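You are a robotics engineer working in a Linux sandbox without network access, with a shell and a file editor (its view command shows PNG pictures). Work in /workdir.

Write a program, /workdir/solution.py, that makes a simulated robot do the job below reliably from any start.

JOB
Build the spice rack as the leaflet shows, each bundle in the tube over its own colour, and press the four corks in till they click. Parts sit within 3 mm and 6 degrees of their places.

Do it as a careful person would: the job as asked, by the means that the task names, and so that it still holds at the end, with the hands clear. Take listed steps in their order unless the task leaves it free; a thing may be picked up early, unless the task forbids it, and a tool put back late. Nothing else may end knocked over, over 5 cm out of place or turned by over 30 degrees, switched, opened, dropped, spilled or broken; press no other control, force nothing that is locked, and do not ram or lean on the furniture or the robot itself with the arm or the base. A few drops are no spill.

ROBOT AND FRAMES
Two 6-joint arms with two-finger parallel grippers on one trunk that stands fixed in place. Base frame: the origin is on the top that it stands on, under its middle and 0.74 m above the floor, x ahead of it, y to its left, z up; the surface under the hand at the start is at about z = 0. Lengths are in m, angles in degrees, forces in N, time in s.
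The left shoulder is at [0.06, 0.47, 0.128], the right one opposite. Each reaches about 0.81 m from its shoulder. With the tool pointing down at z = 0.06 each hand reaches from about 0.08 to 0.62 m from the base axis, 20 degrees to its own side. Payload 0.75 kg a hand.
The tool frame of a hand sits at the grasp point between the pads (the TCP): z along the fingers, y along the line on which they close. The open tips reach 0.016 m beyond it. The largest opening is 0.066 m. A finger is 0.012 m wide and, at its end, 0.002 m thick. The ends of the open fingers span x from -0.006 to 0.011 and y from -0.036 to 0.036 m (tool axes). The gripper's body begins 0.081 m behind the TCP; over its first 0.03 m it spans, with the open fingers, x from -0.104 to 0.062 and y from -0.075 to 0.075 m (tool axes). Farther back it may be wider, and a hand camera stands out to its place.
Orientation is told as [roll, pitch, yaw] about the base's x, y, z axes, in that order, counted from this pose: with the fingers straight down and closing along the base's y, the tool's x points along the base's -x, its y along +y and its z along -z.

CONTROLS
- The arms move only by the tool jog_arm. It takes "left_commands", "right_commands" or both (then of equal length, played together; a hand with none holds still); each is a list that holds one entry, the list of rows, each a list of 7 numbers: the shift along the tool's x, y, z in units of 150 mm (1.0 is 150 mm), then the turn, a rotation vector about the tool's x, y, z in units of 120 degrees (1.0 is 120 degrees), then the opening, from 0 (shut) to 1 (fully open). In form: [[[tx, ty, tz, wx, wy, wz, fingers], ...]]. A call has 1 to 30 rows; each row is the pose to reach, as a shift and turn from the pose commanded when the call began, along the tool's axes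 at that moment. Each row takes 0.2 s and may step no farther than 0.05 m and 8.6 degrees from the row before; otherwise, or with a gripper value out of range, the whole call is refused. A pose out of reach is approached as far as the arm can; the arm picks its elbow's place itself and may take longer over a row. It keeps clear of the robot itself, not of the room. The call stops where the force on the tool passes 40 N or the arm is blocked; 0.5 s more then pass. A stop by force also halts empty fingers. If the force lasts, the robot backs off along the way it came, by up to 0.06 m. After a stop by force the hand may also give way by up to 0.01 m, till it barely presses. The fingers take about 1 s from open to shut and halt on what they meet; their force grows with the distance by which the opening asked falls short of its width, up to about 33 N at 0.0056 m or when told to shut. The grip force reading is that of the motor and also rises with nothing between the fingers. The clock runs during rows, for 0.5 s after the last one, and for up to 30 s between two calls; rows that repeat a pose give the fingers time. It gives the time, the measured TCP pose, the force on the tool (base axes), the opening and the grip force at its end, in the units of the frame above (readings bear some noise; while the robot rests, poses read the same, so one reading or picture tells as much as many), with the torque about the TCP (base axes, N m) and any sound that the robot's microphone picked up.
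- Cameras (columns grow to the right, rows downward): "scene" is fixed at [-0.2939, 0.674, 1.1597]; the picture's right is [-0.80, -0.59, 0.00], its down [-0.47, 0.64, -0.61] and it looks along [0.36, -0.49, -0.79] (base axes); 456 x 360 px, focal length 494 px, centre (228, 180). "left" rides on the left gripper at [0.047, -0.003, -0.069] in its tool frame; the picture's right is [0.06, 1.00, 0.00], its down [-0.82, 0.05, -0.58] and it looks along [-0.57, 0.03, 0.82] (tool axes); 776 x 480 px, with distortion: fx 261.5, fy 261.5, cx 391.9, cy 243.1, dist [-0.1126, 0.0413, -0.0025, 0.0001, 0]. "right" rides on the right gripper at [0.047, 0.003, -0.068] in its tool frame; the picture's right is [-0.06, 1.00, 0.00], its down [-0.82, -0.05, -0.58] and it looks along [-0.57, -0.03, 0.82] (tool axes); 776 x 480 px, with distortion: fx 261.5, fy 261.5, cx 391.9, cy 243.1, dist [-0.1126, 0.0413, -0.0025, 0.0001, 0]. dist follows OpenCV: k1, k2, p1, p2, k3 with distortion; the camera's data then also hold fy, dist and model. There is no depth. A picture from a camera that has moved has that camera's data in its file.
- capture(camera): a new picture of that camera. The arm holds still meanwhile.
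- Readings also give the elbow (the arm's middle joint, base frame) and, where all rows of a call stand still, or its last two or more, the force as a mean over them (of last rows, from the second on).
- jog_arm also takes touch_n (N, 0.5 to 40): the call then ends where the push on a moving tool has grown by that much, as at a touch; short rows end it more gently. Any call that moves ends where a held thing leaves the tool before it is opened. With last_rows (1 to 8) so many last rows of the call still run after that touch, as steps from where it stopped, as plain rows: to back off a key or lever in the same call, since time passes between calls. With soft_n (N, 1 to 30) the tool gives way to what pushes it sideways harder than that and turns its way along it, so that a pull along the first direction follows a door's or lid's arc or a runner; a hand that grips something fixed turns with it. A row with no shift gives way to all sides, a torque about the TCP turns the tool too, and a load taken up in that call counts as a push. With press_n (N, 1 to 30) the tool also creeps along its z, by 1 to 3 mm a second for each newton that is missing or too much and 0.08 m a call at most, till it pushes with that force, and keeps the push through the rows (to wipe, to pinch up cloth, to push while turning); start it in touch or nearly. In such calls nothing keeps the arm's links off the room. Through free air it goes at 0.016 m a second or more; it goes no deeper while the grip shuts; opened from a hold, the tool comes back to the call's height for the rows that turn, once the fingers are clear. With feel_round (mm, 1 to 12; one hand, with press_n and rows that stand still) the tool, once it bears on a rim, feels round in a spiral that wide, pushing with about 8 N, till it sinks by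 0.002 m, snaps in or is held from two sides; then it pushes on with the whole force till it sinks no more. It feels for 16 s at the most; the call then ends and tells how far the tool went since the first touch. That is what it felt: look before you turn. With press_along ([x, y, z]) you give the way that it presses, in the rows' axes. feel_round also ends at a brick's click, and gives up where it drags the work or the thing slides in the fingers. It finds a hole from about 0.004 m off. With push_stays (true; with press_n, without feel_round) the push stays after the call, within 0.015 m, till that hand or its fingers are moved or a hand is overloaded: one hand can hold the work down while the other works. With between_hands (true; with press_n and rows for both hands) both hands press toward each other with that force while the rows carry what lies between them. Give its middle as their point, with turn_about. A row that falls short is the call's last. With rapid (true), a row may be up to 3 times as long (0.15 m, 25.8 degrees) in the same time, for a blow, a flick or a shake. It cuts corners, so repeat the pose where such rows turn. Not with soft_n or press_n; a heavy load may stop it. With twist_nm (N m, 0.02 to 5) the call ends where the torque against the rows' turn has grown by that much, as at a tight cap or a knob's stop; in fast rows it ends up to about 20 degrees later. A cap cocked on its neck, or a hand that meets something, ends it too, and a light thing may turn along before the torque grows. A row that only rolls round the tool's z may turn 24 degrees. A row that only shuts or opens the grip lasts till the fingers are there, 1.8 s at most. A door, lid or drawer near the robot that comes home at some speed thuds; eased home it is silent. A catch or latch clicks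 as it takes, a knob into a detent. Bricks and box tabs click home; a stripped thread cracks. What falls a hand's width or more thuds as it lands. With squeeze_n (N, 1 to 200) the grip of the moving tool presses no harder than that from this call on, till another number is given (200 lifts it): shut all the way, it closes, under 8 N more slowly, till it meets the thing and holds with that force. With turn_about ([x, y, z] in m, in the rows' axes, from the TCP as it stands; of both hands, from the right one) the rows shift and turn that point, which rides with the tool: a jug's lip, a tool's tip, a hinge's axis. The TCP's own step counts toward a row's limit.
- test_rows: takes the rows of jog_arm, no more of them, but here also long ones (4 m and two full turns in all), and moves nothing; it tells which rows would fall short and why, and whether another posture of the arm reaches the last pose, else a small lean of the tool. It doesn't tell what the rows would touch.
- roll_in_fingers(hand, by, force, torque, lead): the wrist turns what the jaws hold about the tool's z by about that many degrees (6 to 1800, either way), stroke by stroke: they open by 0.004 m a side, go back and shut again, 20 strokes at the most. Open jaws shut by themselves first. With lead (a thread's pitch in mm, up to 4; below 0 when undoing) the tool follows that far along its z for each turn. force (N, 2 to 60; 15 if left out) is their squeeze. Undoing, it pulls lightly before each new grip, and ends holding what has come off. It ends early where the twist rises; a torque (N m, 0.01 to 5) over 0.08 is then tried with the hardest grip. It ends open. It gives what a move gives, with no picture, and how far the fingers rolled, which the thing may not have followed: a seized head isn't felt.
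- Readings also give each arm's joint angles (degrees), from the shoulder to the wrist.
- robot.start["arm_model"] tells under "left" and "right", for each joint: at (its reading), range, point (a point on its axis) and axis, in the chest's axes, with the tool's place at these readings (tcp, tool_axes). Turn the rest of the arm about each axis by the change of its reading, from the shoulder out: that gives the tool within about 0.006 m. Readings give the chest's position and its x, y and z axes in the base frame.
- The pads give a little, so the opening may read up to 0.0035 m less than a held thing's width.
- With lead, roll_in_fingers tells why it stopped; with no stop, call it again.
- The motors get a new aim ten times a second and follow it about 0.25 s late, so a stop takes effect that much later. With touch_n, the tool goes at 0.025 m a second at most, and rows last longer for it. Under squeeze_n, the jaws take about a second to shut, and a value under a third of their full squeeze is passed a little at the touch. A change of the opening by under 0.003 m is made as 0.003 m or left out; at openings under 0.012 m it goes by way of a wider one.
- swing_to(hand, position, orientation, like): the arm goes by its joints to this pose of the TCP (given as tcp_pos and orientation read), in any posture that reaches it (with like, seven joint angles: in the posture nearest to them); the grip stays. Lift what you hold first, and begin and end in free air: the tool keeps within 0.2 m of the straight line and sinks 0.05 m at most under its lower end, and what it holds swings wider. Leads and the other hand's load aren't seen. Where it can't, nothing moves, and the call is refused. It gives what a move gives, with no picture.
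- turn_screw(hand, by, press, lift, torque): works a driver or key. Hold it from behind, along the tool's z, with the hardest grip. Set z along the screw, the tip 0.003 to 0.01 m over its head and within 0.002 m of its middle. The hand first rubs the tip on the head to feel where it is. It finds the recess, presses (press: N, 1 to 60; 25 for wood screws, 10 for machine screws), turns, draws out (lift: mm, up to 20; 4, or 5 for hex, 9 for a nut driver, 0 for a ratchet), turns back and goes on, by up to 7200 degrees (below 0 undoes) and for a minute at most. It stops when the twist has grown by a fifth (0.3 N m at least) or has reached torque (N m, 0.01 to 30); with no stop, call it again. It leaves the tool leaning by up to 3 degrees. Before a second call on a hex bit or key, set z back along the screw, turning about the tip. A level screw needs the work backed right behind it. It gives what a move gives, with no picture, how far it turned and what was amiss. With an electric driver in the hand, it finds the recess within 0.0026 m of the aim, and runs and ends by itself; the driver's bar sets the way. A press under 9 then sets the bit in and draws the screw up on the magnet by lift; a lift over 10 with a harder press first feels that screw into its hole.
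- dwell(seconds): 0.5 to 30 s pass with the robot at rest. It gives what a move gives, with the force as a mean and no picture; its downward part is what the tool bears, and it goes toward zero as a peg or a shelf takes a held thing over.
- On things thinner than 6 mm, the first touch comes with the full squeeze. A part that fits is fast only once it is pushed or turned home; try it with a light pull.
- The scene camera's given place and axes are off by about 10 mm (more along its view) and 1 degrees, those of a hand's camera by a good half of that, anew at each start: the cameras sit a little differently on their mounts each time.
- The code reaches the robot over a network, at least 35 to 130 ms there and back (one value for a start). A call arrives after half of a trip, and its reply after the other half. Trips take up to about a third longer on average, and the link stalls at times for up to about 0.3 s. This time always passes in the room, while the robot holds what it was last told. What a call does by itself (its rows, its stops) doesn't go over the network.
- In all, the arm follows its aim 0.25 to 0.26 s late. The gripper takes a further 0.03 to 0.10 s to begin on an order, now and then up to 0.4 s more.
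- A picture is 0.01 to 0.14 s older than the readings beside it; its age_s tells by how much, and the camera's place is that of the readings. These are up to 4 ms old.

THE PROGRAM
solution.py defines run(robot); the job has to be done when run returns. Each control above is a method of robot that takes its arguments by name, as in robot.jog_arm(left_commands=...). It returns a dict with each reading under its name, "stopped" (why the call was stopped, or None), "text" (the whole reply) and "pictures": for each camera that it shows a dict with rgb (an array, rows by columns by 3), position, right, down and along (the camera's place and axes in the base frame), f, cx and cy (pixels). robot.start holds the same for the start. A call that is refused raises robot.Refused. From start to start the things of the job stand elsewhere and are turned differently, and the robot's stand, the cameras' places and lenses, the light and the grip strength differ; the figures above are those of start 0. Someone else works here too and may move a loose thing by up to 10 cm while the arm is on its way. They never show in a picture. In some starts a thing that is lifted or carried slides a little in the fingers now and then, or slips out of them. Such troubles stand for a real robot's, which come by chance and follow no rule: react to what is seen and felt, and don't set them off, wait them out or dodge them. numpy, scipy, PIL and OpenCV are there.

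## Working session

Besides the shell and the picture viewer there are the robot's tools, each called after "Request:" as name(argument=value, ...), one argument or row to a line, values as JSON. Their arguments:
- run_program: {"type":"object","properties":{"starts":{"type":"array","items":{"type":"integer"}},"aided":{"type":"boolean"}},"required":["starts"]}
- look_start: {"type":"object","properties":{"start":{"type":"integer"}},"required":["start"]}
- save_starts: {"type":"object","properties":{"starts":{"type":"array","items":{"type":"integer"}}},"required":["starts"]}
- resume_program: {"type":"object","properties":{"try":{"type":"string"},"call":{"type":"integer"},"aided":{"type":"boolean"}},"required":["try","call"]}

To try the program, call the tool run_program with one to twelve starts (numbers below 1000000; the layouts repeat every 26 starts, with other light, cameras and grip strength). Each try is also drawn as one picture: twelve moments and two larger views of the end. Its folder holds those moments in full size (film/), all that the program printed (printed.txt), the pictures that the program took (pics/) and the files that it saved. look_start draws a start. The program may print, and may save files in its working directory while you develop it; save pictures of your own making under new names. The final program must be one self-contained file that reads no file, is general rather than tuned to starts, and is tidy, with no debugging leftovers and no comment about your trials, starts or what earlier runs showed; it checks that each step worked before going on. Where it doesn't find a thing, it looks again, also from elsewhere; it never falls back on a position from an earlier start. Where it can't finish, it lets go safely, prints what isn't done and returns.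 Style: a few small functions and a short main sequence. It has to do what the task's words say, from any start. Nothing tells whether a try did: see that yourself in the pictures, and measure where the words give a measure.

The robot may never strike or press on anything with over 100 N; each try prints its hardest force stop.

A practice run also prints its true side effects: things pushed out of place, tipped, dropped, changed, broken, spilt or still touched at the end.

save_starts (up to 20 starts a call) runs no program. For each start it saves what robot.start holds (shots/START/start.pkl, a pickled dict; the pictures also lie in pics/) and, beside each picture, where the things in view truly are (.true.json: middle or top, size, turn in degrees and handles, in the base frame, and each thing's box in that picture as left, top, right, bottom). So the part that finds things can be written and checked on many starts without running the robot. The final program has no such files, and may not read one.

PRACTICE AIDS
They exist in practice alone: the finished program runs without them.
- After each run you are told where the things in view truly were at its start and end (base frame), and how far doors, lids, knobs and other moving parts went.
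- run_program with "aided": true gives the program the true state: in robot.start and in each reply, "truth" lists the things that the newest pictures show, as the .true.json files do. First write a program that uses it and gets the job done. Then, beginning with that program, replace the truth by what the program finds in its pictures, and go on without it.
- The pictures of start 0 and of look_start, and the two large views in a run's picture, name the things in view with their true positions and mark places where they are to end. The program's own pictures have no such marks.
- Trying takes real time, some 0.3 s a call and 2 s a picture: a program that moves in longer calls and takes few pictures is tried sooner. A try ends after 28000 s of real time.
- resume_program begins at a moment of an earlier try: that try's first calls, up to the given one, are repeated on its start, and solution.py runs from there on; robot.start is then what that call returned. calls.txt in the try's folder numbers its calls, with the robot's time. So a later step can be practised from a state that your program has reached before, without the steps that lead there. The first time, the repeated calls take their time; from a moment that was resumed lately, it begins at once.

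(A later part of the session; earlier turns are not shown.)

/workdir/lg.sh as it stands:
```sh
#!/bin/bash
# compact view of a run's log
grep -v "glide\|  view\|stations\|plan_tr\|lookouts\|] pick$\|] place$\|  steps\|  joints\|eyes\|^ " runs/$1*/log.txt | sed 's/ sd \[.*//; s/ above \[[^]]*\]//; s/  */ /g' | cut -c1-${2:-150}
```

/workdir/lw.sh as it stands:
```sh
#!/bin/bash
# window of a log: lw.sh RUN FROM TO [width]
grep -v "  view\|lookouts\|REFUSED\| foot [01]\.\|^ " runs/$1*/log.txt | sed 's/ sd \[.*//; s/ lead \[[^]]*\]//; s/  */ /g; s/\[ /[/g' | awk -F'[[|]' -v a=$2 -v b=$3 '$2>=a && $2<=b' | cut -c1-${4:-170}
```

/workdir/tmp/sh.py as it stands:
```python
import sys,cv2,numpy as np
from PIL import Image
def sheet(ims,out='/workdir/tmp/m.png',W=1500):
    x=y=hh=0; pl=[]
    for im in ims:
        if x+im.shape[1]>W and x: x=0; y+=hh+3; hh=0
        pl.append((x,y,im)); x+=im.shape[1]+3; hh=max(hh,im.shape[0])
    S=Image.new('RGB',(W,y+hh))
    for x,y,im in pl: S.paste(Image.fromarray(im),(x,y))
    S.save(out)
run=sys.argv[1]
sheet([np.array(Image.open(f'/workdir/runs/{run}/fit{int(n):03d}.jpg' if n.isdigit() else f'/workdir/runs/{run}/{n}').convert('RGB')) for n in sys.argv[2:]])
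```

View /workdir/tmp/m.png

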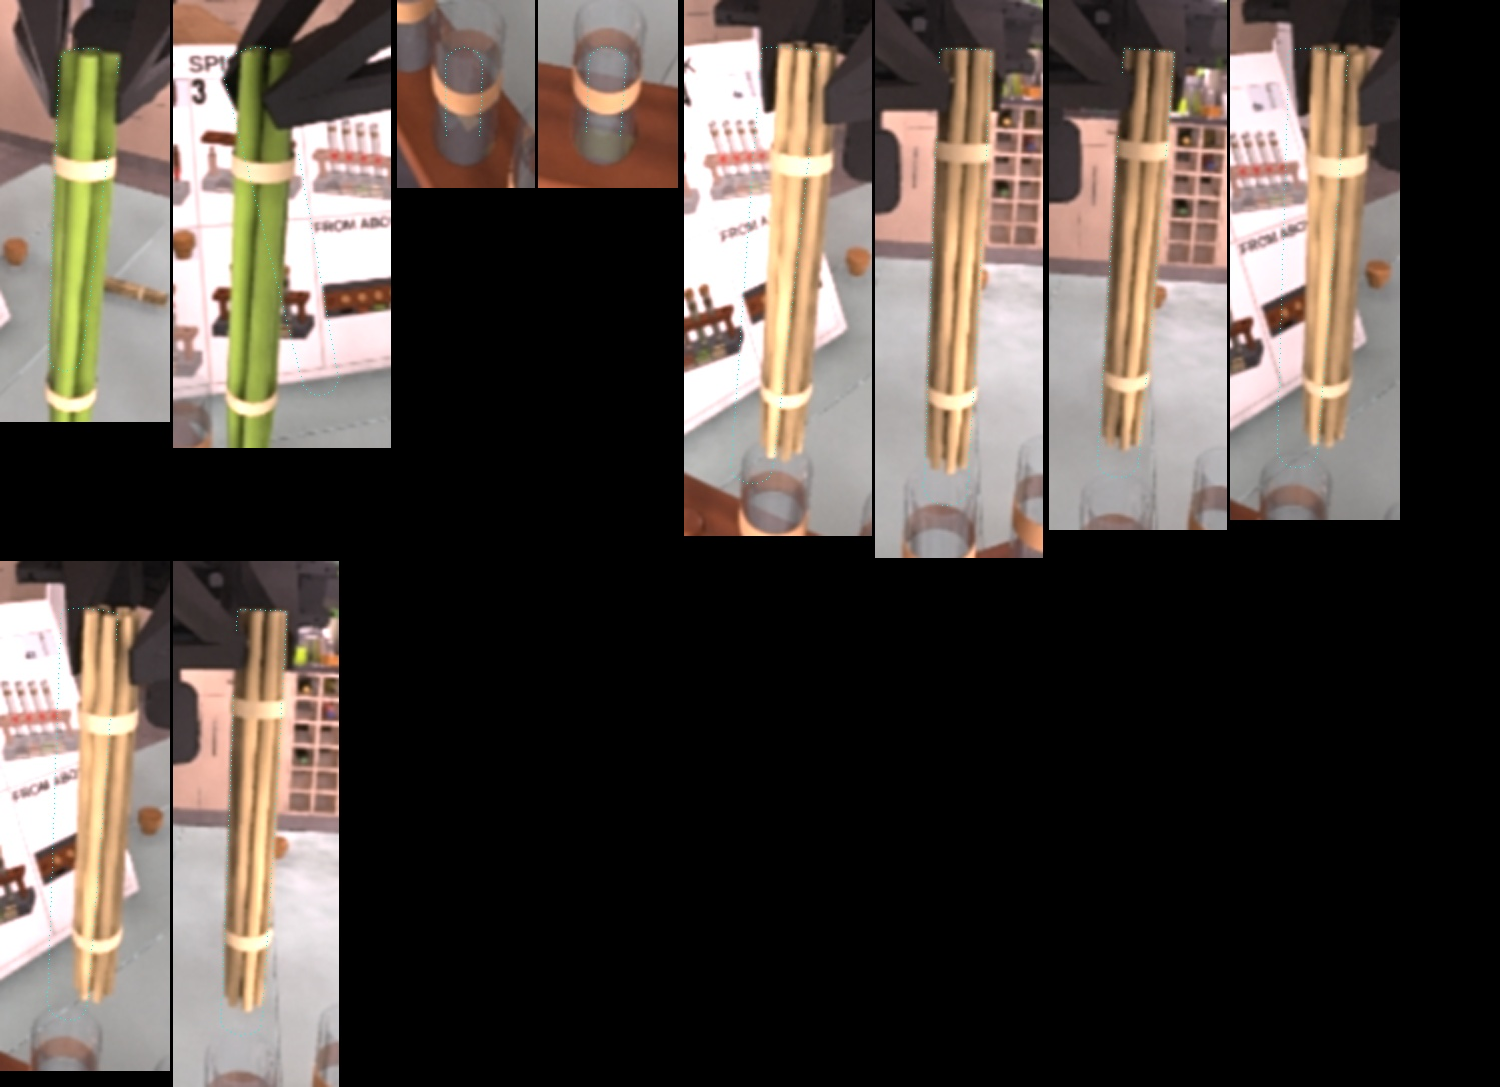

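```bash
cd /workdir && ls runs/044_start7/pics | grep true | head -3; grep "plan " runs/044_start10/log.txt | cut -c1-150 | head -8; ./lw.sh 044_start10 160 350 190 | grep -v "eyes" | head -130 | cut -c1-150
```

```text
[97|246] plan post 110 right cost 1.4 open 37 from [ 277.9 -453.5   10.1] above [ 11.  -6. 129.  -6.  72. -19.] toolz [ 6.6  7.1 -2.6] toolx [-1.8 -1.
[126|312] plan post -110 left cost 1.8 open 37 from [308.1 188.2   9.9] above [-54.  19.  95.   8.  79.  31.] toolz [ 8.5 -4.5 -2.6] toolx [-2.3  1.2 
[160|375] plan rail TABLE [200. 160.] left cost 4.4 open 62 from [214.1 261.2   7.1] above [ -54.  -11.  132.    0.   59. -140.] toolz [  0.  -0. -10.
[178|399] plan rail 0 right cost 1.4 open 62 from [200.  160.    7.1] above [ 76.  44.  56.   7.  51. -14.] toolz [ 2.3  4.4 -8.7] toolx [-4.  -7.7 -5
[210|463] plan tube -69 right cost 3.5 open 42 from [ 272.5 -292.1   13. ] above [  27.   15.  105.   13.   88. -157.] toolz [-2.6  8.3 -5. ] toolx [-
[249|553] plan tube -23 right cost 3.4 open 42 from [ 266.3 -339.2   13. ] above [  21.    5.  114.    6.   74. -158.] toolz [-5.1  8.2 -2.6] toolx [-
[286|653] plan tube 23 right cost 5.2 open 42 from [ 210.9 -185.5   13. ] above [ 63.   1. 121. -22.  48.  66.] toolz [ 8.3 -4.4  3.4] toolx [ 3.  -1.
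[390|947] plan tube 23 right cost 5.9 open 42 from [ 190.9 -185.7   13.1] above [ 66.  -1. 123. -22.  49.  70.] toolz [ 8.3 -4.4  3.4] toolx [ 3.  -1.
[160|374] fit#22 post 0.95 d [0.1 -0.2 -0.9] [0.4 -0.3 0.1] 
[160|375] plan rail TABLE [200. 160.] left cost 4.4 open 62 from [214.1 261.2 7.1] above [-54. -11. 132. 0. 59. -140.] toolz [0. -0. -10.] toolx [-0.6
[166|383] fit#23 rail 0.83 d [-1.5 0.4 -0. ] [0. -0. -0.2] 
[168|385] glide l z47.5 err [-0.7 -1. -0.6] [0.1 -0.1 0.2] w62.0 
[169|385] glide l z47.5 err [-0. 0.1 0.4] [-0.2 -0.1 0.1] w62.0 
[170|387] glide l z17.5 err [0.9 -0.5 0.4] [-0.1 -0.2 -0. ] w62.0 
[172|391] glide l z77.5 err [-0.8 1.1 -0.2] [0.4 0.4 -0. ] tip [-0.9 1.2 -0.2] z 60.2 w45.2 
[174|394] glide l z28.8 err [-1.7 -0.7 -0.2] [0.2 0.2 0.2] tip [-1.8 -0.6 -0.2] z 11.4 w45.2 
[175|396] glide l z15.8 err [-0.1 0.7 0.5] [-0. -0.1 -0.1] tip [-0. 0.7 0.5] z -0.9 w45.2 
[177|398] glide l z51.1 err [1.9 -0.4 -1.3] [-0. -0.2 -0.1] w54.2 
[178|399] glide l z79.9 err [1.4 0.5 -0. ] [0. -0.1 -0.1] w54.2 
[178|399] plan rail 0 right cost 1.4 open 62 from [200. 160. 7.1] above [76. 44. 56. 7. 51. -14.] toolz [2.3 4.4 -8.7] toolx [-4. -7.7 -5. ] grip [0.5
[182|405] fit#24 rail 0.70 d [2.9 5. 1. ] [0.2 -0. -0.4] 
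[184|407] glide r z49.4 err [0.2 0.2 1.5] [0.1 0.1 0.1] w62.0 
[185|408] glide r z19.4 err [-0.3 0.3 2.1] [0.2 0.1 -0.2] w61.9 
[187|412] glide r z79.4 err [-0.3 -1.5 -4. ] [-0.2 -0.1 0.2] tip [-0.2 -1.5 -4. ] z 54.5 w45.1 
[190|417] glide r z147.9 err [-0.9 0.5 -0.4] [0.1 0.3 0. ] tip [-1. 0.5 -0.4] z 126.6 w45.1 
[196|430] fit#27 rail 0.77 d [-0.5 -2.4 1.3] [0.3 0.3 0.4] 77
[196|430] fit#28 post 0.81 d [0.4 -0.2 -0.9] [0.1 -0.1 0. ] 
[196|430] fit#29 post 0.84 d [-0.2 0.2 -0.4] [0.2 -0. 0. ] 
[197|431] glide r z136.9 err [-0.3 -0.1 -0.3] [-0. -0. 0.1] tip [-0.3 -0.1 -0.3] z 117.0 w45.1 
[198|441] PECK rail 20 True [0.7 -0.8 -6. ]
[199|444] glide r z113.9 err [0.3 0.3 -0.3] [-0.2 -0.1 -0.1] tip [0.3 0.3 -0.2] z 94.1 w45.1 
[199|444] LOWER True [0.3 0.3 1.8]
[203|453] fit#32 rail 0.71 d [-1.1 0.9 0.3] [1. 0.9 0.9] 71 71 71 29 26 22 25 14 19
[205|456] glide r z141.8 err [0.4 0. -1.2] [-0.3 0.1 -0.1] w54.1 
[206|457] glide r z170.6 err [0.5 -1.5 -1.2] [-0.4 0.1 -0. ] w54.1 
[210|461] fit#35 rail 0.88 d [0. 0.4 0.2] [0.6 1.1 0.2] 
[210|463] plan tube -69 right cost 3.5 open 42 from [272.5 -292.1 13. ] above [27. 15. 105. 13. 88. -157.] toolz [-2.6 8.3 -5. ] toolx [-1.5 4.8 8.7] 
[218|473] fit#36 tube 0.49 d [-1.8 1.5 0. ] [0. -0. -1.2] 
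[220|475] glide r z49.9 err [0.2 0.5 -0.1] [0.1 -0. -0. ] w42.0 
[221|476] glide r z19.9 err [0.2 0.4 0.2] [0. 0. -0.3] w42.0 
[223|480] glide r z79.9 err [-0.6 -0.4 -1. ] [0.1 0.3 0.4] tip [-0.6 -1.1 -0.4] z 72.9 w24.8 
[229|492] glide r z244.0 err [-0.3 0. -0.8] [-0.1 0.2 -0.2] tip [-0.7 -0.2 -0.8] z 121.2 w24.8 
[233|502] fit#39 tube 0.63 d [1.5 1.3 -0.3] [0.4 -1.2 -0. ] 63 62 62 63 41 29 35 27 30
[233|502] fit#40 rail 0.75 d [-0.7 0.3 0.3] [0.8 1.5 0.4] 
[234|504] glide r z234.9 err [-0. 0.2 2.1] [0.1 -0.5 -0. ] tip [1.1 0.5 2.1] z 114.7 w24.8 
[235|517] PECK tube 95 True [-0. -0.3 -7.5]
[236|519] glide r z210.3 err [-0.6 -0.4 -1.1] [-0.2 0.2 0.1] tip [-1.1 -0.9 -1.1] z 87.0 w24.8 
[237|522] glide r z197.3 err [0.4 0. -0.9] [0. 0.2 -0.2] tip [0. 0.1 -0.9] z 74.1 w24.8 
[238|524] glide r z184.3 err [0.8 0.3 -0.3] [-0. 0.2 -0.3] tip [0.3 0.3 -0.3] z 61.8 w24.8 
[239|526] glide r z172.1 err [0.1 -0.2 -0.6] [-0.1 0.3 -0.4] tip [-0.4 -0.3 -0.6] z 49.2 w24.8 
[240|527] glide r z162.9 err [-0.3 -0.4 0.1] [-0. 0.2 -0.3] tip [-0.8 -0.4 0.1] z 40.7 w24.8 
[240|527] LOWER True [-0.8 -0.4 28.1]
[241|529] glide r z159.9 err [-0.1 0.4 1.4] [0.1 0. -0.2] tip [-0.2 0.6 1.4] z 39.0 w24.8 
[242|542] PECK tube 20 True [0.4 -2.2 -8.4]
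[243|546] glide r z134.5 err [0.8 -0.3 0.8] [0. 0.5 -0.3] tip [-0.1 -0.2 0.8] z 13.1 w24.8 
[243|546] LOWER True [-0.1 -0.2 0.5]
[245|548] glide r z151.3 err [-0.2 1. -0.9] [0.2 0.3 0.5] w33.8 
[246|549] glide r z180.4 err [-0.1 0.7 -2.5] [-0.3 0.2 0.1] w33.8 
[249|553] fit#43 tube 0.56 d [1. -0.7 0.3] [-1.2 -0.4 0. ] 
[249|553] plan tube -23 right cost 3.4 open 42 from [266.3 -339.2 13. ] above [21. 5. 114. 6. 74. -158.] toolz [-5.1 8.2 -2.6] toolx [-1.4 2.2 9.7] gr
[256|562] fit#44 tube 0.62 d [-0.6 0.5 -0. ] [0. 0. -0.1] 
[258|564] glide r z50.7 err [0.8 0.8 -0.3] [-0. -0. -0.1] w41.8 
[259|566] glide r z20.7 err [0.5 -0.4 0.9] [-0.2 -0.1 -0.2] w41.8 
[261|569] glide r z80.7 err [-0.8 1.2 -0. ] [0.3 0.3 0.3] tip [-0.9 0.3 0.7] z 74.0 w24.8 
[266|580] glide r z270.1 err [-0.3 0.5 -0.5] [0. -0.1 -0. ] tip [0.1 0.6 -0.5] z 121.5 w24.8 
[270|592] fit#47 tube 0.60 d [0.9 1. 0.3] [0.3 -0.8 0. ] 58 58 58 60 57 33 43 20 41
[270|592] fit#48 rail 0.70 d [-0.1 -0.4 0.3] [1.2 1.7 0.1] 
[271|594] glide r z260.3 err [0.2 -0. -0.1] [0.1 0. -0.1] tip [0.1 0.2 -0.1] z 112.5 w24.8 
[272|609] PECK tube 95 True [-1.5 -1.7 -10. ]
[273|612] glide r z233.3 err [-0.3 -0.1 -0.6] [-0. -0. 0.1] tip [-0.2 -0.2 -0.6] z 85.0 w24.8 
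[274|616] glide r z220.7 err [-0.7 -0.4 -2.2] [0. 0. 0.] tip [-0.7 -0.4 -2.2] z 70.8 w24.8 
[275|619] glide r z206.5 err [-0.5 -0.4 0.1] [-0.1 0. -0.2] tip [-0.5 -0.5 0.1] z 58.9 w24.8 
[276|622] glide r z194.6 err [0. -0.3 0.1] [-0.1 0.1 -0. ] tip [-0.1 -0.5 0.1] z 47.0 w24.8 
[277|625] glide r z188.3 err [0.2 -0. 0.3] [-0. 0.1 0. ] tip [-0.1 -0.1 0.3] z 40.9 w24.8 
[277|625] LOWER True [-0.1 -0.1 28.3]
[278|628] glide r z185.3 err [0.6 0.5 -0.2] [-0.1 0.1 -0.1] tip [0.3 0.1 -0.2] z 37.4 w24.8 
[279|642] PECK tube 20 True [0.2 -1.1 -7.4]
[280|645] glide r z160.9 err [0.7 -0.6 0.6] [-0.2 0.2 -0.1] tip [0.2 -1.1 0.6] z 13.8 w24.8 
[280|645] LOWER True [0.2 -1.1 1.2]
[282|648] glide r z169.3 err [-0.7 -1.7 -1.9] [-0.1 0.1 0. ] w33.8 
[283|649] glide r z197.4 err [-0.9 -0.8 -1.3] [-0.2 0.2 0.1] w33.8 
[286|653] fit#51 tube 0.49 d [-0.6 0.6 0.1] [0.5 -0.2 -0. ] 
[286|653] plan tube 23 right cost 5.2 open 42 from [210.9 -185.5 13. ] above [63. 1. 121. -22. 48. 66.] toolz [8.3 -4.4 3.4] toolx [3. -1.6 -9.4] grip
[292|661] fit#52 tube 0.18 d [3.9 1.1 0. ] [0. -0. -0.7] 
[294|663] glide r z50.5 err [0.2 -0.1 -0. ] [0.2 -0.2 0.1] w41.8 
[295|665] glide r z20.5 err [-0.1 0.9 0.7] [0. -0.1 0. ] w41.8 
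[297|669] glide r z80.5 err [-0.6 -0.5 -0.8] [-0. 0.2 -0. ] tip [-0.6 -0.4 -0.4] z 72.5 w24.8 
[301|677] glide r z265.3 err [-0.2 -0.5 0.1] [-0.1 0.2 -0.1] tip [-0.6 -0.6 0.1] z 122.1 w24.8 
[305|694] fit#55 tube 0.51 d [-2. -0.7 -0.8] [-0.1 -0.4 -0.2] 46 51 45 47 49 46 10 44 10
[305|694] fit#56 rail 0.76 d [0. -0.2 0.4] [0.6 0.9 0.1] 
[306|698] glide r z256.8 err [-1.3 0.3 5.8] [-0.5 -0.4 -0.2] tip [-0.2 -1.1 5.9] z 118.6 w24.8 
[307|700] glide r z256.8 err [-0.9 -0.1 5.6] [-0.1 -0.6 -0.1] tip [0.6 -0.3 5.6] z 118.3 w24.8 
[308|716] PECK tube 95 True [0.2 0.6 -8.5]
[309|720] glide r z231.3 err [1.2 -0.3 -2.6] [0.4 0.2 0.3] tip [0.8 0.7 -2.6] z 84.6 w24.8 
[310|723] glide r z216.7 err [0.9 -0.8 -3.7] [0.4 0.4 0.2] tip [-0. 0.3 -3.8] z 68.8 w24.8 
[311|726] glide r z200.9 err [0.1 -0.7 -3.6] [0.6 0.2 -0.1] tip [-0.5 0.7 -3.6] z 53.2 w24.8 
[312|729] glide r z185.3 err [-0.8 -1.1 2.4] [0.5 -0.3 0.1] tip [-0.1 0.1 2.4] z 43.6 w24.8 
[313|731] glide r z184.8 err [0.6 -0.1 2.7] [0.1 -0.2 -0.2] tip [1.1 0.2 2.7] z 43.4 w24.8 
[313|731] LOWER False [1.1 0.2 30.7]
[314|743] glide r z259.8 err [1.2 -0.1 -7.9] [0.1 0.4 0.2] tip [0. 0.2 -7.9] z 107.8 w24.8 
[315|746] glide r z265.8 err [1. 0.7 -5.5] [0.2 0.2 0.3] tip [0.5 1.3 -5.5] z 116.2 w24.8 
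[316|748] glide r z265.8 err [0.7 0.3 -1.4] [0.3 0.1 0.1] tip [0.4 1.2 -1.4] z 120.3 w24.8 
[319|755] fit#59 tube 0.50 d [-4. -1.5 4.3] [-0.5 1.7 0. ] 47 47 49 48 50 50 11 1 6
[319|755] fit#60 rail 0.56 d [-1.8 -0.3 11. ] [-1. 3.1 -0.1] 
[320|759] glide r z263.2 err [-0.6 -0.6 -1.6] [0.2 0.2 -0.1] tip [-1. -0.1 -1.7] z 121.7 w24.8 
[321|772] PECK tube 95 False [0.2 0.8 -0.8]
[322|774] glide r z266.1 err [1.8 1.4 -2.3] [-0.3 0.2 0.1] tip [1.4 0.6 -2.3] z 124.1 w24.8 
[323|776] glide r z272.2 err [0.4 1.2 -1.6] [-0.1 -0.1 0.1] tip [0.6 1. -1.6] z 130.8 w24.8 
[326|783] fit#63 tube 0.57 d [1.7 -0. -3. ] [-0.1 -0.9 0.2] 57 57 57 52 57 54 4 4 24
[326|783] fit#64 rail 0.67 d [1.9 0.6 10.9] [-2.1 4.3 0.4] 
[327|786] glide r z266.1 err [0. -0.3 -0.6] [0.1 0.3 0. ] tip [-0.6 -0.1 -0.6] z 122.6 w24.8 
[328|799] PECK tube 95 True [0.2 0.3 -6.1]
[329|802] glide r z243.0 err [0.1 -0.4 0.1] [-0.2 0.2 0.2] tip [-0.3 -0.9 0.1] z 100.2 w24.8 
[330|805] glide r z231.1 err [0. 0.1 -0.5] [0. 0.2 -0.1] tip [-0.6 0.2 -0.5] z 87.7 w24.8 
[331|808] glide r z218.6 err [-1.2 0.2 11.7] [-0.2 -0.7 0.1] tip [0.7 -0.3 11.8] z 87.5 w24.8 
[331|808] LOWER False [0.7 -0.3 64.3]
[332|814] glide r z269.0 err [0.9 -0.2 -3.8] [-0.2 0.5 -0.1] tip [-0.2 -0.7 -3.8] z 122.4 w24.8 
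[333|818] glide r z275.1 err [0.4 0.6 -1.5] [-0.3 0.1 -0.1] tip [0.1 -0.3 -1.5] z 130.8 w24.8 
[336|824] fit#67 tube 0.63 d [-0.7 -0.1 11.5] [-0.3 0.5 0.2] 57 56 63 56 62 6 17 2 15
[336|824] fit#68 rail 0.18 d [2.1 0.1 -0. ] [1.7 -0.8 -0.3] 
[336|824] TROUBLE the rail is no longer where it stood
[336|824] free_hands
[341|847] glide r z30.3 err [-0.1 0.3 -1.1] [-0. 0. -0.2] tip [-0.2 0.9 -1. ] z 23.9 w24.8 
[342|849] glide r z17.3 err [0.7 0.8 3.1] [0.1 -0.2 0.1] tip [0.7 0.5 2.6] z 14.6 w24.8 
[344|854] glide r z51.9 err [-0.5 -0.6 -0.8] [0. 0.3 -0.1] w33.8 
[345|856] glide r z81.1 err [-0.5 -0.9 0.6] [0.1 0.2 0.3] w33.8 
[347|859] follow_foot
[349|862] survey
```

```bash
cd /workdir && grep -n "^\[3[01][0-9]|" runs/044_start10/log.txt | grep "glide" | cut -c1-220 | head -12; python tmp/sh.py 044_start10 55 56 59 60 63 64 67 68; sed -n 305,316p runs/044_start10/calls.txt | cut -c1-200; ls runs/044_start10/film
```

```text
193:[301|677]   glide r z265.3 err [-0.2 -0.5  0.1] [-0.1  0.2 -0.1] tip [-0.6 -0.6  0.1] z 122.1 lead [ 0.1 -0.2 -0.  -0.3  0.3  0.3] w24.8 
202:[306|698]   glide r z256.8 err [-1.3  0.3  5.8] [-0.5 -0.4 -0.2] tip [-0.2 -1.1  5.9] z 118.6 lead [-0.2  0.1 -0.3  0.5 -0.4  1.2] w24.8 
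203:[307|700]   glide r z256.8 err [-0.9 -0.1  5.6] [-0.1 -0.6 -0.1] tip [ 0.6 -0.3  5.6] z 118.3 lead [-0.2  0.1  0.3  0.7 -0.5  1. ] w24.8 
205:[309|720]   glide r z231.3 err [ 1.2 -0.3 -2.6] [0.4 0.2 0.3] tip [ 0.8  0.7 -2.6] z 84.6 lead [ 0.1 -0.1 -0.  -0.1  0.5 -0. ] w24.8 
206:[310|723]   glide r z216.7 err [ 0.9 -0.8 -3.7] [0.4 0.4 0.2] tip [-0.   0.3 -3.8] z 68.8 lead [ 0.2 -0.1 -0.1 -0.3  0.5 -0.1] w24.8 
207:[311|726]   glide r z200.9 err [ 0.1 -0.7 -3.6] [ 0.6  0.2 -0.1] tip [-0.5  0.7 -3.6] z 53.2 lead [ 0.1 -0.3 -0.6 -0.4  0.2 -0.1] w24.8 
208:[312|729]   glide r z185.3 err [-0.8 -1.1  2.4] [ 0.5 -0.3  0.1] tip [-0.1  0.1  2.4] z 43.6 lead [-0.1  0.3 -0.5 -0.1  0.1  0.2] w24.8 
209:[313|731]   glide r z184.8 err [ 0.6 -0.1  2.7] [ 0.1 -0.2 -0.2] tip [1.1 0.2 2.7] z 43.4 lead [-0.   0.  -0.3  0.2 -0.4  0.6] w24.8 
211:[314|743]   glide r z259.8 err [ 1.2 -0.1 -7.9] [0.1 0.4 0.2] tip [ 0.   0.2 -7.9] z 107.8 lead [ 0.  -2.9 -1.  -0.8 -0.1 -0.7] w24.8 
212:[315|746]   glide r z265.8 err [ 1.   0.7 -5.5] [0.2 0.2 0.3] tip [ 0.5  1.3 -5.5] z 116.2 lead [ 0.2 -2.8 -0.8 -0.6 -0.1 -0.5] w24.8 
213:[316|748]   glide r z265.8 err [ 0.7  0.3 -1.4] [0.3 0.1 0.1] tip [ 0.4  1.2 -1.4] z 120.3 lead [ 0.1 -2.6 -0.6 -0.6  0.4 -0.3] w24.8 
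305 508.2 s capture
306 509.7 s jog_arm
307 510.7 s jog_arm
308 517.3 s jog_arm
309 518.8 s jog_arm
310 520.4 s jog_arm
311 522.0 s jog_arm
312 523.6 s jog_arm
313 524.5 s jog_arm
314 528.9 s jog_arm
315 530.3 s jog_arm
316 531.2 s jog_arm
00_0s.png
01_53s.png
02_109s.png
03_189s.png
04_294s.png
05_459s.png
06_634s.png
07_837s.png
08_1033s.png
09_1274s.png
10_1585s.png
11_1888s.png
```

View /workdir/tmp/m.png

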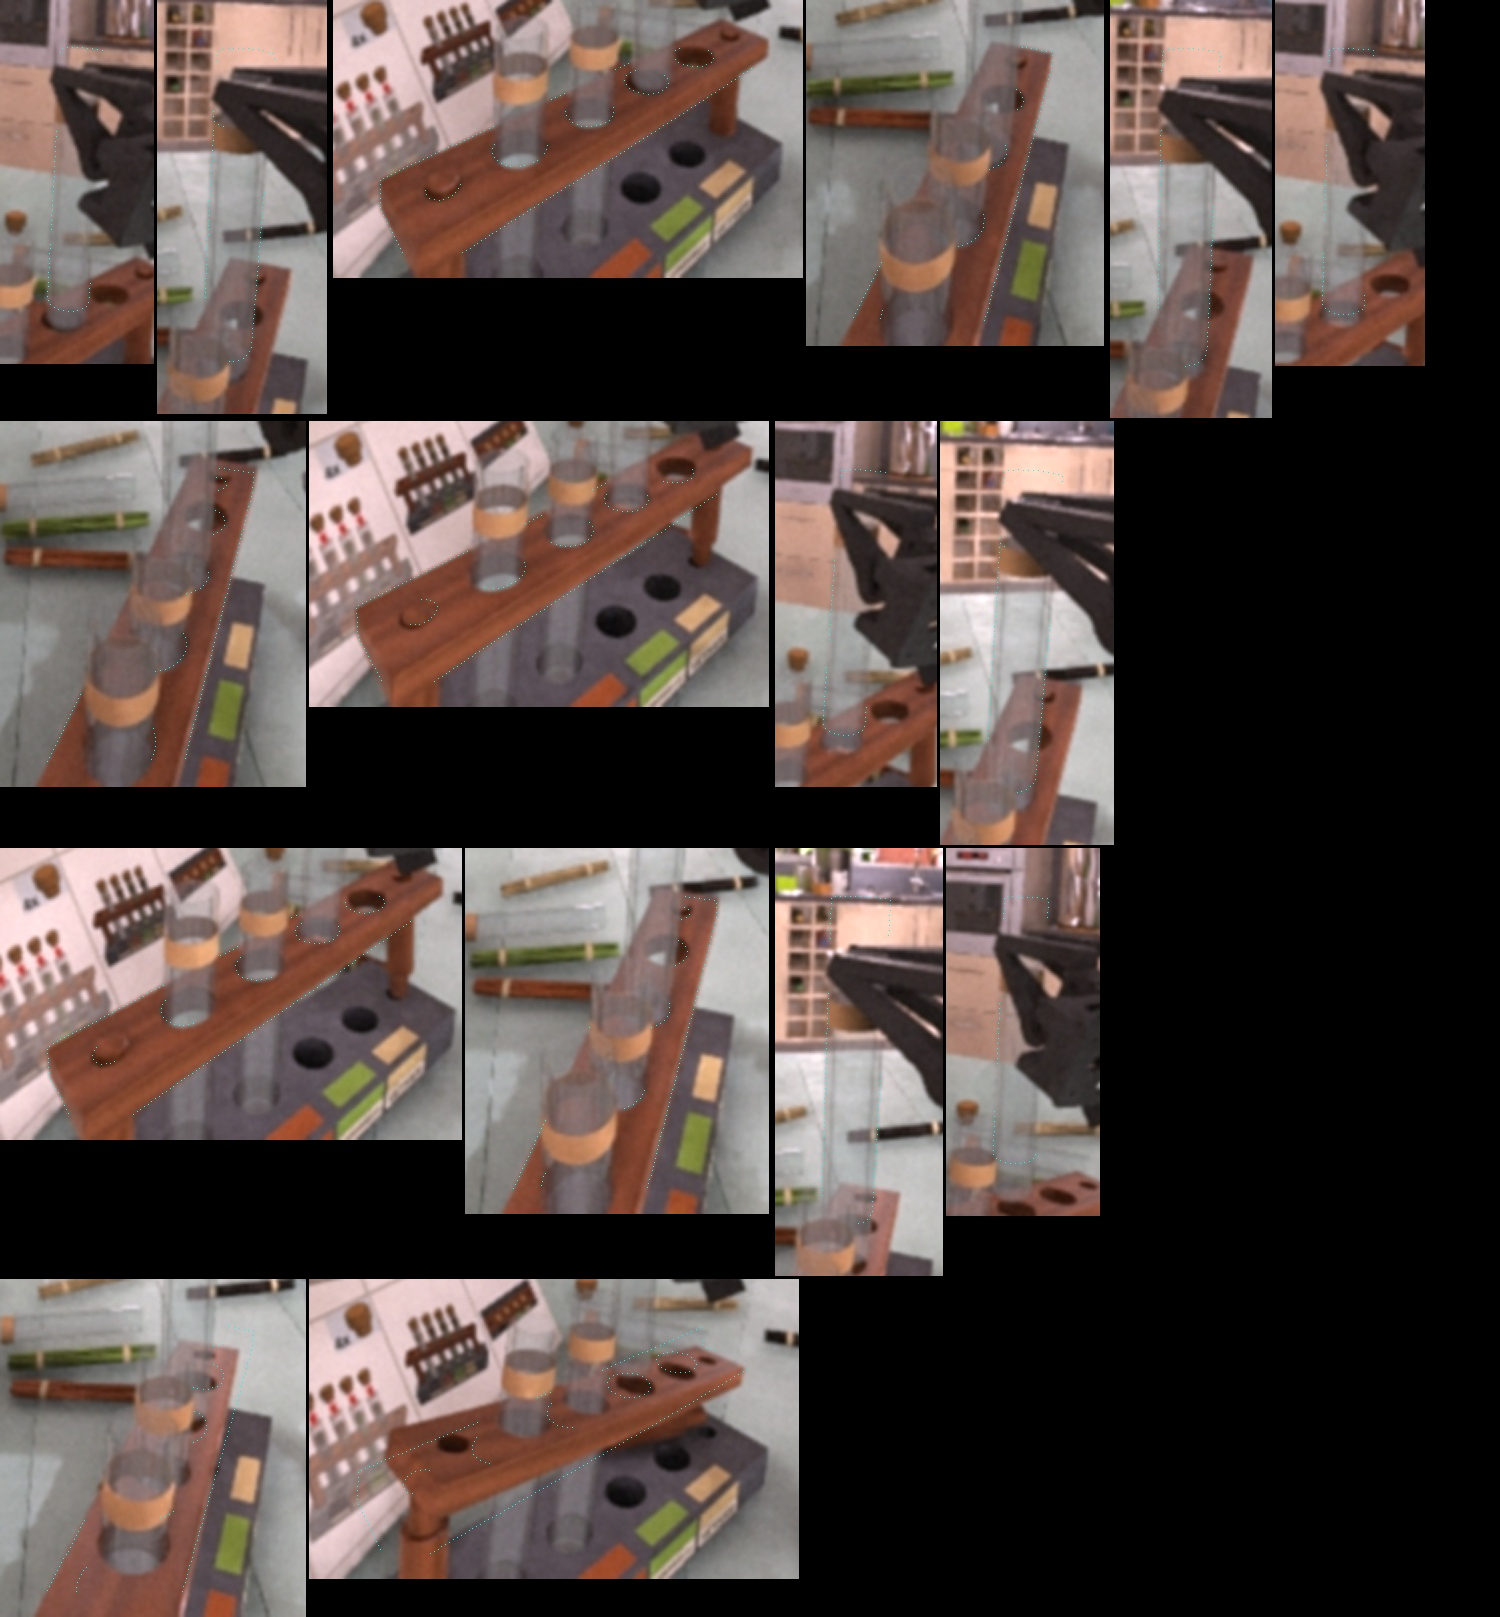

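```bash
cd /workdir && for f in runs/040*/log.txt runs/044*/log.txt; do grep -v "  view\|foot [01]\." $f | grep -B7 -A4 "LOWER False" | grep -v "^--" | sed 's/ sd \[.*//; s/  */ /g; s/\[ /[/g; s/ w[0-9.]* *$//' | cut -c1-140 | sed "s/^/${f:9:7} /; s/ lead.*//" | awk '/LOWER False/{c=1} {print}' ; done | grep -v start10 | head -120
```

```text
start11 [202|471] glide r z110.6 err [0.1 0.4 -1.7] [0.2 -0. 0. ] tip [0.2 0.5 -1.7] z 45.3
start11 [205|476] fit#37 post 0.44 d [-4.9 -6.5 -8.5] [1.7 3.3 -1. ] 41 44 40 44 37 33 41 22 22
start11 [206|478] glide r z115.0 err [1.4 0. 0.7] [0.2 0.1 0.1] tip [1.3 0.3 0.6] z 44.1
start11 [207|479] glide r z115.0 err [0.6 0.1 0.4] [0.3 -0.1 0.1] tip [0.7 0.6 0.3] z 43.8
start11 [208|486] PECK post 20 True [-0.5 -0.3 -4.3]
start11 [209|488] glide r z93.7 err [-0.2 -0.1 2. ] [0.1 -0.4 -0. ] tip [0.2 0. 2. ] z 24.2
start11 [210|490] glide r z88.0 err [0.9 0.3 7.6] [-0. -0.6 0.2] tip [1.7 0.3 7.7] z 24.1
start11 [210|490] LOWER False [1.7 0.3 5.7]
start11 [211|492] glide r z117.9 err [-0.2 0.2 -0.1] [-0.2 -0. 0.1] tip [-0.1 -0.1 -0.1] z 46.4
start11 [212|493] glide r z124.0 err [0.2 0. -0.2] [-0.2 0.1 0.1] tip [0. -0.2 -0.2] z 52.3
start11 [216|499] fit#41 post 0.88 d [-0.2 7.4 7.9] [-1.2 0.6 1.4] 88
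start11 [217|501] glide r z101.7 err [0.4 0.3 0.7] [-0. -0.2 0.1] tip [0.6 0.2 0.7] z 38.7sed: -e expression #1, char 13: unknown option to 's'
sed: -e expression #1, char 13: unknown option to 's'
sed: -e expression #1, char 13: unknown option to 's'
sed: -e expression #1, char 13: unknown option to 's'
sed: -e expression #1, char 13: unknown option to 's'
sed: -e expression #1, char 13: unknown option to 's'
sed: -e expression #1, char 13: unknown option to 's'
sed: -e expression #1, char 13: unknown option to 's'
sed: -e expression #1, char 13: unknown option to 's'
sed: -e expression #1, char 13: unknown option to 's'
```

```bash
cd /workdir && cat > tmp/jam.py <<'E'
import re,sys,glob
for pat in sys.argv[1:]:
  for f in sorted(glob.glob(f'/workdir/runs/{pat}*/log.txt')):
    L=open(f).read().split('\n'); start=0
    for i,l in enumerate(L):
        if '] plan ' in l: start=i
        if 'LOWER False' in l:
            out=[]
            for m in L[start+1:i+10]:
                if x:=re.search(r'fit#(\d+) (\w+).*? (\d\.\d\d) d \[(.*?)\] \[(.*?)\]',m):
                    if x[2]!='foot': out.append(f"<#{x[1]}{x[2]} {x[3]} {' '.join(x[4].split())}|{' '.join(x[5].split())}>")
                elif x:=re.search(r'tip \[(.*?)\] z (\S+)',m): out.append(f"{x[2]}({float(x[1].split()[2]):+.0f})")
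                elif 'PECK' in m: out.append('P'+m.split()[4][0]+'['+' '.join(m.split('[')[-1].split()))
                elif 'LOWER False' in m: out.append('JAM')
            s=' '.join(out); k=s.rfind('JAM'); print(f.split('/')[3],L[i][:5],re.search(r'toolz \[(.*?)\]',L[start])[1],':',s[max(0,k-330):k+130],'\n')
E
python tmp/jam.py 040 044_start4 044_start5 044_start7
```

```text
040_start2 [332|  4.9  0.8 -8.7 : <#34rail 0.96 0. -0.5 -0.4|-0. 0. -0.1> 58.2(-1) 127.3(+0) <#37rail 0.95 -1.8 -0.2 -3.|-1.9 4.9 -0.5> <#38post 0.62 0.8 0.2 0.3|0.2 0.1 -0.> <#39post 0.73 -0.5 0.2 -1.9|0.1 0.1 0.> 115.9(-1) 116.6(-1) PT[2.4 0.1 -6.8] 105.6(+12) JAM 117.4(-3) 125.0(-1) 125.3(-1) 125.3(-1) <#42rail 0.94 -0.9 -0.3 -2.6|-1.3 5.9 0.5> 

044_start4 [283| -1.2  9.9  0.  : <#49tube 0.79 -0.6 -0.3 -0.|0. -0. -0.> 74.6(-0) 121.1(-1) <#52tube 0.61 0.4 0.3 2.7|1.4 0. 0.2> <#53rail 0.65 0. -0.5 0.6|2.7 0.9 -0.1> 112.3(-1) 112.9(+0) PT[-0.7 -0.7 -6.8] 88.7(-0) 76.4(-0) 64.1(-0) 50.8(-1) 40.5(-0) 35.9(-2) PT[0.6 -0.8 -3.8] 29.1(+12) JAM 116.9(+1) 122.6(+1) <#56tube 0.62 0.7 -4.1 0.2|-1.5 -0.3 0.> <#57rail 0.66 -0.2 -0.6 0.4|2.7 0.9 -0.2> 112.7(+0) 

044_start5 [298|  8.3  4.9 -2.6 : <#40tube 0.52 0.2 0.3 0.1|-0. -0. -1.> 75.6(-0) 120.5(-2) <#43tube 0.60 0.9 -1. 1.4|-0.5 -0.7 -0.2> <#44rail 0.83 -1. -0.7 -0.2|0. -0.7 -0.1> 111.3(-1) PT[-0.7 -1.2 -6.8] 88.2(-0) 76.5(+0) 64.7(+0) 52.6(-0) 40.8(+0) 37.6(+0) PT[1.1 -0.3 -3.1] 28.8(+12) JAM 115.1(-0) 122.2(+1) <#47tube 0.57 -4.7 -3.2 -2.2|-1.2 2.5 0.> <#48rail 0.86 -0.4 0.5 -0.|0. -0.9 -0.3> 112.0(-0) 

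044_start5 [316|  8.3  4.9 -2.6 : -1.2 -6.8] 88.2(-0) 76.5(+0) 64.7(+0) 52.6(-0) 40.8(+0) 37.6(+0) PT[1.1 -0.3 -3.1] 28.8(+12) JAM 115.1(-0) 122.2(+1) <#47tube 0.57 -4.7 -3.2 -2.2|-1.2 2.5 0.> <#48rail 0.86 -0.4 0.5 -0.|0. -0.9 -0.3> 112.0(-0) 111.3(-1) PT[-0.9 -1.5 -5.5] 91.7(+2) 79.7(-0) 68.1(+0) 56.8(+1) 44.2(-0) 42.1(+2) 37.7(+0) PT[0.2 -1.4 -4.5] 27.1(+11) JAM 115.3(-0) 122.3(+1) <#51tube 0.59 -4. -1.1 2.1|-1. 1.7 0.2> <#52rail 0.84 -0.6 1. -0.1|-0. -0.7 -0.2> 113.3(+1) 

044_start7 [261|  1.2  9.9 -0.  : <#52tube 0.69 1. -0.4 0.2|0. -0. 0.4> 75.3(-0) 121.6(-0) <#55tube 0.74 -1.1 3.1 1.4|2.3 -0. -0.1> <#56rail 0.71 -0.4 -1. 1.3|2.2 0.7 0.5> 111.6(-1) PT[0.2 0.2 -2.8] 104.2(+12) JAM 112.3(-3) 119.0(-2) <#59tube 0.66 0.7 -1.5 -0.5|-0.5 -0.4 -0.4> <#60rail 0.72 -0.4 -0.8 1.2|1.9 0.6 0.4> 112.0(-0) 
```

```bash
cd /workdir && ./lg.sh 044_start6 170 | grep -v "foot 0\|LOWER True\|foot 1" | sed -n 8,110p | cut -c1-130
```

```text
[97|259] fit#1 post 0.99 d [1.2 1.8 0. ] [ 0. 0. -0.7] 
[103|268] REFUSED swing_to it found no way there; nothing moved
[111|287] fit#4 post 0.83 d [ 6.5 12.7 4.2] [12.6 -5.5 0. ] 83
[113|298] PECK post 20 True [-1.3 -0.8 -4.7]
[118|306] fit#8 post 0.77 d [-0.7 -0.7 0.2] [-0.6 0.6 -0.1] 77
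[124|314] fit#11 post 0.99 d [-0.3 0.1 -0.8] [0. 0.4 0.1] 
[124|314] plan post -110 left cost 2.0 open 37 from [385.8 284.2 10.1] toolz [ 0.6 -9.6 -2.6] toolx [-0.2 2.6 -9.7] grip [-8. 0. 6
[129|322] fit#12 post 0.94 d [0.3 0.2 0. ] [-0. -0. 0.1] 
[137|334] REFUSED swing_to it found no way there; nothing moved
[137|335] REFUSED swing_to it found no way there; nothing moved
[147|354] fit#15 post 0.80 d [0.3 0.6 0.5] [-0.1 -0.1 -0.4] 80
[149|364] PECK post 20 True [ 0.5 0.7 -3.8]
[154|373] fit#19 post 0.88 d [-0.6 -0.2 -0.6] [0.2 0.2 0.1] 88
[160|380] fit#22 post 0.99 d [ 0.1 -0.2 -1. ] [-0.2 0.2 -0.1] 
[160|380] plan rail 0 left cost 1.6 open 62 from [205.2 219.1 7.9] toolz [ 5. 0.3 -8.7] toolx [8.7 0.6 5. ] grip [-6. -0. 18.]
[167|389] fit#23 rail 0.94 d [-0.6 0. 0.3] [-0.1 -0. -0.1] 
[180|413] fit#26 rail 0.97 d [-0.6 0.7 -0.5] [-1.1 0.1 0.3] 97
[180|413] fit#27 post 0.83 d [ 0.5 -0.5 -0.3] [-0. 0.4 -0. ] 
[180|413] fit#28 post 0.93 d [-0.1 0.2 -0.5] [ 0.1 0.2 -0. ] 
[183|426] PECK rail 20 False [ 0. 1.3 -0.1]
[189|435] fit#31 rail 0.99 d [-0.3 -0.1 0.1] [-0.1 0.4 0. ] 99
[189|435] fit#32 post 0.86 d [ 0.2 -0.4 -0.2] [-0. 0.1 0. ] 
[189|435] fit#33 post 0.87 d [-0.1 0.5 -1.3] [-0. 0.2 -0. ] 
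[192|448] PECK rail 20 True [-0.1 -0.2 -2.6]
[198|459] fit#36 rail 0.93 d [-0. -0.3 0.1] [-0.3 0.4 -0.2] 93
[206|468] fit#39 rail 0.96 d [ 0.3 -0. 0.4] [-1.3 -0. 0.1] 
[206|469] plan tube -69 right cost 3.0 open 42 from [ 232.4 -277.1 13.1] toolz [-0.6 8.6 -5. ] toolx [-0.3 5. 8.7] grip [ -6.9 -0.
[209|475] fit#40 tube 0.79 d [ 0.2 0.2 -0. ] [ 0. -0. -0.4] 
[225|505] fit#43 tube 0.68 d [ 1.4 -0.3 1.2] [ 0.4 -0.7 0.8] 68 68 68 65 45 32 42 29 42
[225|505] fit#44 rail 0.76 d [-0.3 -1. 0.1] [2.1 0. 0.1] 
[227|517] PECK tube 95 True [ 0.3 -0.2 -7.3]
[234|548] PECK tube 20 True [ 0.1 -1.8 -7.3]
[241|556] fit#47 tube 0.62 d [0. 2.1 0.1] [ 0.9 -0.1 -0. ] 
[241|557] plan tube -23 right cost 3.6 open 42 from [ 279.3 -330.3 12.9] toolz [1.9 9.8 0. ] toolx [-0. -0. 10.] grip [ -8. 0. 146
[248|566] fit#48 tube 0.82 d [-2.2 0.3 -0. ] [-0. -0. -0.3] 
[254|576] REFUSED swing_to it found no way there; nothing moved
[255|577] REFUSED swing_to it found no way there; nothing moved
[263|594] fit#51 tube 0.76 d [0.4 0.6 2.9] [ 0.8 -0.2 1.2] 72 73 73 76
[263|594] fit#52 rail 0.75 d [-0.5 -0.6 0.5] [2.2 0.1 0.2] 
[265|610] PECK tube 95 True [ 0.2 -0.7 -4.5]
[274|647] PECK tube 20 True [-0. -1. -4.3]
[282|660] fit#55 tube 0.59 d [ 0.1 0.2 -0. ] [-0.9 0.1 -0. ] 
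[282|662] plan tube TABLE [ 124. -265.] right cost 6.0 open 42 from [ 313.3 -171.6 13. ] toolz [ 0. -0. -10.] toolx [9.5 3.2 0. ] 
[288|670] fit#56 tube 0.93 d [ 0.3 -0.8 -0.1] [ 0. -0. 0.1] 
[299|688] plan tube 23 right cost 3.0 open 42 from [ 200. -240. 13.] toolz [ 1.9 9.8 -0. ] toolx [ 0. 0. 10.] grip [ -8. 0. 146.]
[302|691] fit#57 tube 0.88 d [ 1.5 -1.9 -0. ] [-0. 0. 0.] 
[308|702] REFUSED swing_to it found no way there; nothing moved
[309|704] REFUSED swing_to it found no way there; nothing moved
[317|725] fit#60 tube 0.79 d [1.9 0.9 2. ] [ 0.8 -0.6 0.5] 79
[317|726] fit#61 rail 0.67 d [-0.6 -0.8 0.2] [2.2 0.1 0.1] 
[319|740] PECK tube 95 True [ 0.5 -0.9 -5.2]
[327|773] PECK tube 20 True [ 0.6 -1.8 -3.7]
[335|788] fit#64 tube 0.59 d [ 0.3 0.2 -0.1] [-0.2 -0.1 -0. ] 
[335|789] plan tube TABLE [ 120. -243.] right cost 5.8 open 42 from [ 470.6 -321.9 13. ] toolz [ 0. 0. -10.] toolx [10. 0.4 -0. ] 
[342|798] fit#65 tube 0.94 d [-0.2 -0.3 0.2] [ 0. -0. 0.1] 
[353|820] plan tube 69 right cost 2.8 open 42 from [ 200. -240. 13.] toolz [ 8.2 2.8 -5. ] toolx [4.7 1.6 8.7] grip [ -6.9 0. 122.
[356|824] fit#66 tube 0.66 d [-1.1 2.1 -0.1] [ 0. -0. -0.1] 
[370|864] fit#69 tube 0.60 d [1.1 0.2 0.5] [ 0.4 0.4 -0.2] 57 59 58 58 60 22 16 22 15
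[370|864] fit#70 rail 0.63 d [-0.6 -1.7 -0.7] [1.3 0.2 0.2] 
[372|885] PECK tube 95 True [-0.3 -1.3 -6.2]
[380|923] PECK tube 20 True [-0.6 -0.7 -5.6]
[388|936] fit#73 tube 0.65 d [0.2 0.8 1.3] [-0.1 0.1 0. ] 
[388|938] plan vanilla bundle -69 right cost 3.0 open 32 from [ 272.8 -371.1 7.6] toolz [-2.8 8.2 -5. ] toolx [ 1.6 -4.7 -8.7] gri
[395|947] fit#74 vanilla bundle 0.57 d [-0.6 1.8 0. ] [-0. 0. -0.] 
[400|955] REFUSED swing_to it found no way there; nothing moved
[409|972] fit#77 vanilla bundle 0.65 d [ 0.1 -0.1 0.8] [ 0.3 0.4 -0.4] 59 60 56 59 65 31 43 30 34
[409|972] fit#78 tube 0.44 d [0.7 1.4 1.4] [-0.6 0.1 0. ] 
[412|981] PECK vanilla bundle 103 False [-0.3 -0.9 -2.1]
[420|992] fit#81 vanilla bundle 0.62 d [-0.5 -1. -0. ] [-0.3 0.1 -0.2] 60 61 61 62 42 36 40 31 35
[420|992] fit#82 tube 0.44 d [0.8 1. 0.1] [-0.2 0.4 -0. ] 
[422|1001] PECK vanilla bundle 103 True [-1.3 -0.7 -4.6]
[437|1023] fit#85 vanilla bundle 0.40 d [-1. 0.2 0.8] [-0.1 -0.8 0. ] 
[437|1024] plan vetiver bundle 69 right cost 3.8 open 32 from [ 458.9 -374.1 7.6] toolz [ 8. 5.4 -2.6] toolx [2.1 1.4 9.7] grip [-
[441|1030] fit#86 vetiver bundle 0.50 d [0.4 0.7 0. ] [ 0. -0. 0.1] 
[446|1038] REFUSED swing_to it found no way there; nothing moved
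[447|1040] REFUSED swing_to it found no way there; nothing moved
[448|1041] REFUSED swing_to it found no way there; nothing moved
[450|1044] REFUSED swing_to it found no way there; nothing moved
[457|1061] fit#89 vetiver bundle 0.65 d [ 1.4 -0.1 1. ] [ 0.7 0.4 -0.5] 65 65 64 47 40 29 31 30 31
[457|1061] fit#90 tube 0.50 d [0.3 0.7 0.5] [0.1 0.1 0. ] 
[459|1071] PECK vetiver bundle 103 True [-0.2 -1. -4.7]
[474|1100] fit#93 vetiver bundle 0.52 d [-0.8 0.1 -0.4] [ 0. -1.4 -0. ] 
[474|1100] plan lemongrass bundle 23 right cost 4.7 open 32 from [ 442.2 -280.8 7.6] toolz [1.9 9.8 0. ] toolx [-0. -0. 10.] grip 
[480|1108] fit#94 lemongrass bundle 0.47 d [0.4 1.3 0. ] [ 0. -0. -0.9] 
[486|1116] REFUSED swing_to it found no way there; nothing moved
[486|1116] REFUSED swing_to it found no way there; nothing moved
[495|1130] fit#97 lemongrass bundle 0.68 d [ 1.6 -0.7 2.2] [ 1.1 0. -0.3] 68 46 62 47 66 46 39 44 42
[495|1130] fit#98 tube 0.45 d [ 0.5 0.6 -0.1] [-0.2 0.1 0. ] 
[497|1141] PECK lemongrass bundle 103 True [-0.8 -2. -7.7]
[511|1166] fit#101 lemongrass bundle 0.53 d [-0.7 0.8 0.6] [-1.6 -0.8 -0. ] 
[511|1166] plan cinnamon bundle -23 right cost 3.5 open 32 from [ 440. -243.3 7.7] toolz [-3.1 9.1 -2.6] toolx [-0.8 2.4 9.7] grip
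[517|1175] fit#102 cinnamon bundle 0.65 d [ 2.1 -1. 0. ] [-0. 0. -0.5] 
[530|1205] fit#105 cinnamon bundle 0.83 d [ 1.7 -4. 2.2] [-0.8 -0.5 -0.1] 83
[530|1205] fit#106 tube 0.42 d [0.2 0.5 0.1] [0. 0.1 0. ] 
[532|1219] PECK cinnamon bundle 103 True [-1. -0.6 -7.2]
[546|1258] fit#109 cinnamon bundle 0.41 d [0.9 0.3 0.6] [0.7 1.4 0. ] 
[546|1281] plan cork 69 right cost 2.3 open 45 from [ 402.6 -449.1 14. ] toolz [ 0. -0. -10.] toolx [-4.4 -9. 0. ] grip [ 0. 0. 29
[551|1302] fit#110 cork 1.00 d [ 0. -0.5 -0.1] [0. 0. 0.] 
[564|1329] fit#113 cork 0.92 d [0.8 0.3 1.2] [ 0.9 -0.2 0.1] 92
[564|1329] fit#114 tube 0.51 d [0.6 1.4 1.4] [ 0.2 -0.2 -0. ] 
[567|1357] PECK dip 10 True [ 0.6 -0.6 -5.5]
[572|1368] fit#117 cork 0.77 d [-0.3 -0.2 -0.5] [ 0.4 0.2 -0. ] 77
[578|1376] fit#120 cork 0.92 d [ 0.1 -0.1 1.2] [ 0.7 -0.2 0. ] 
```

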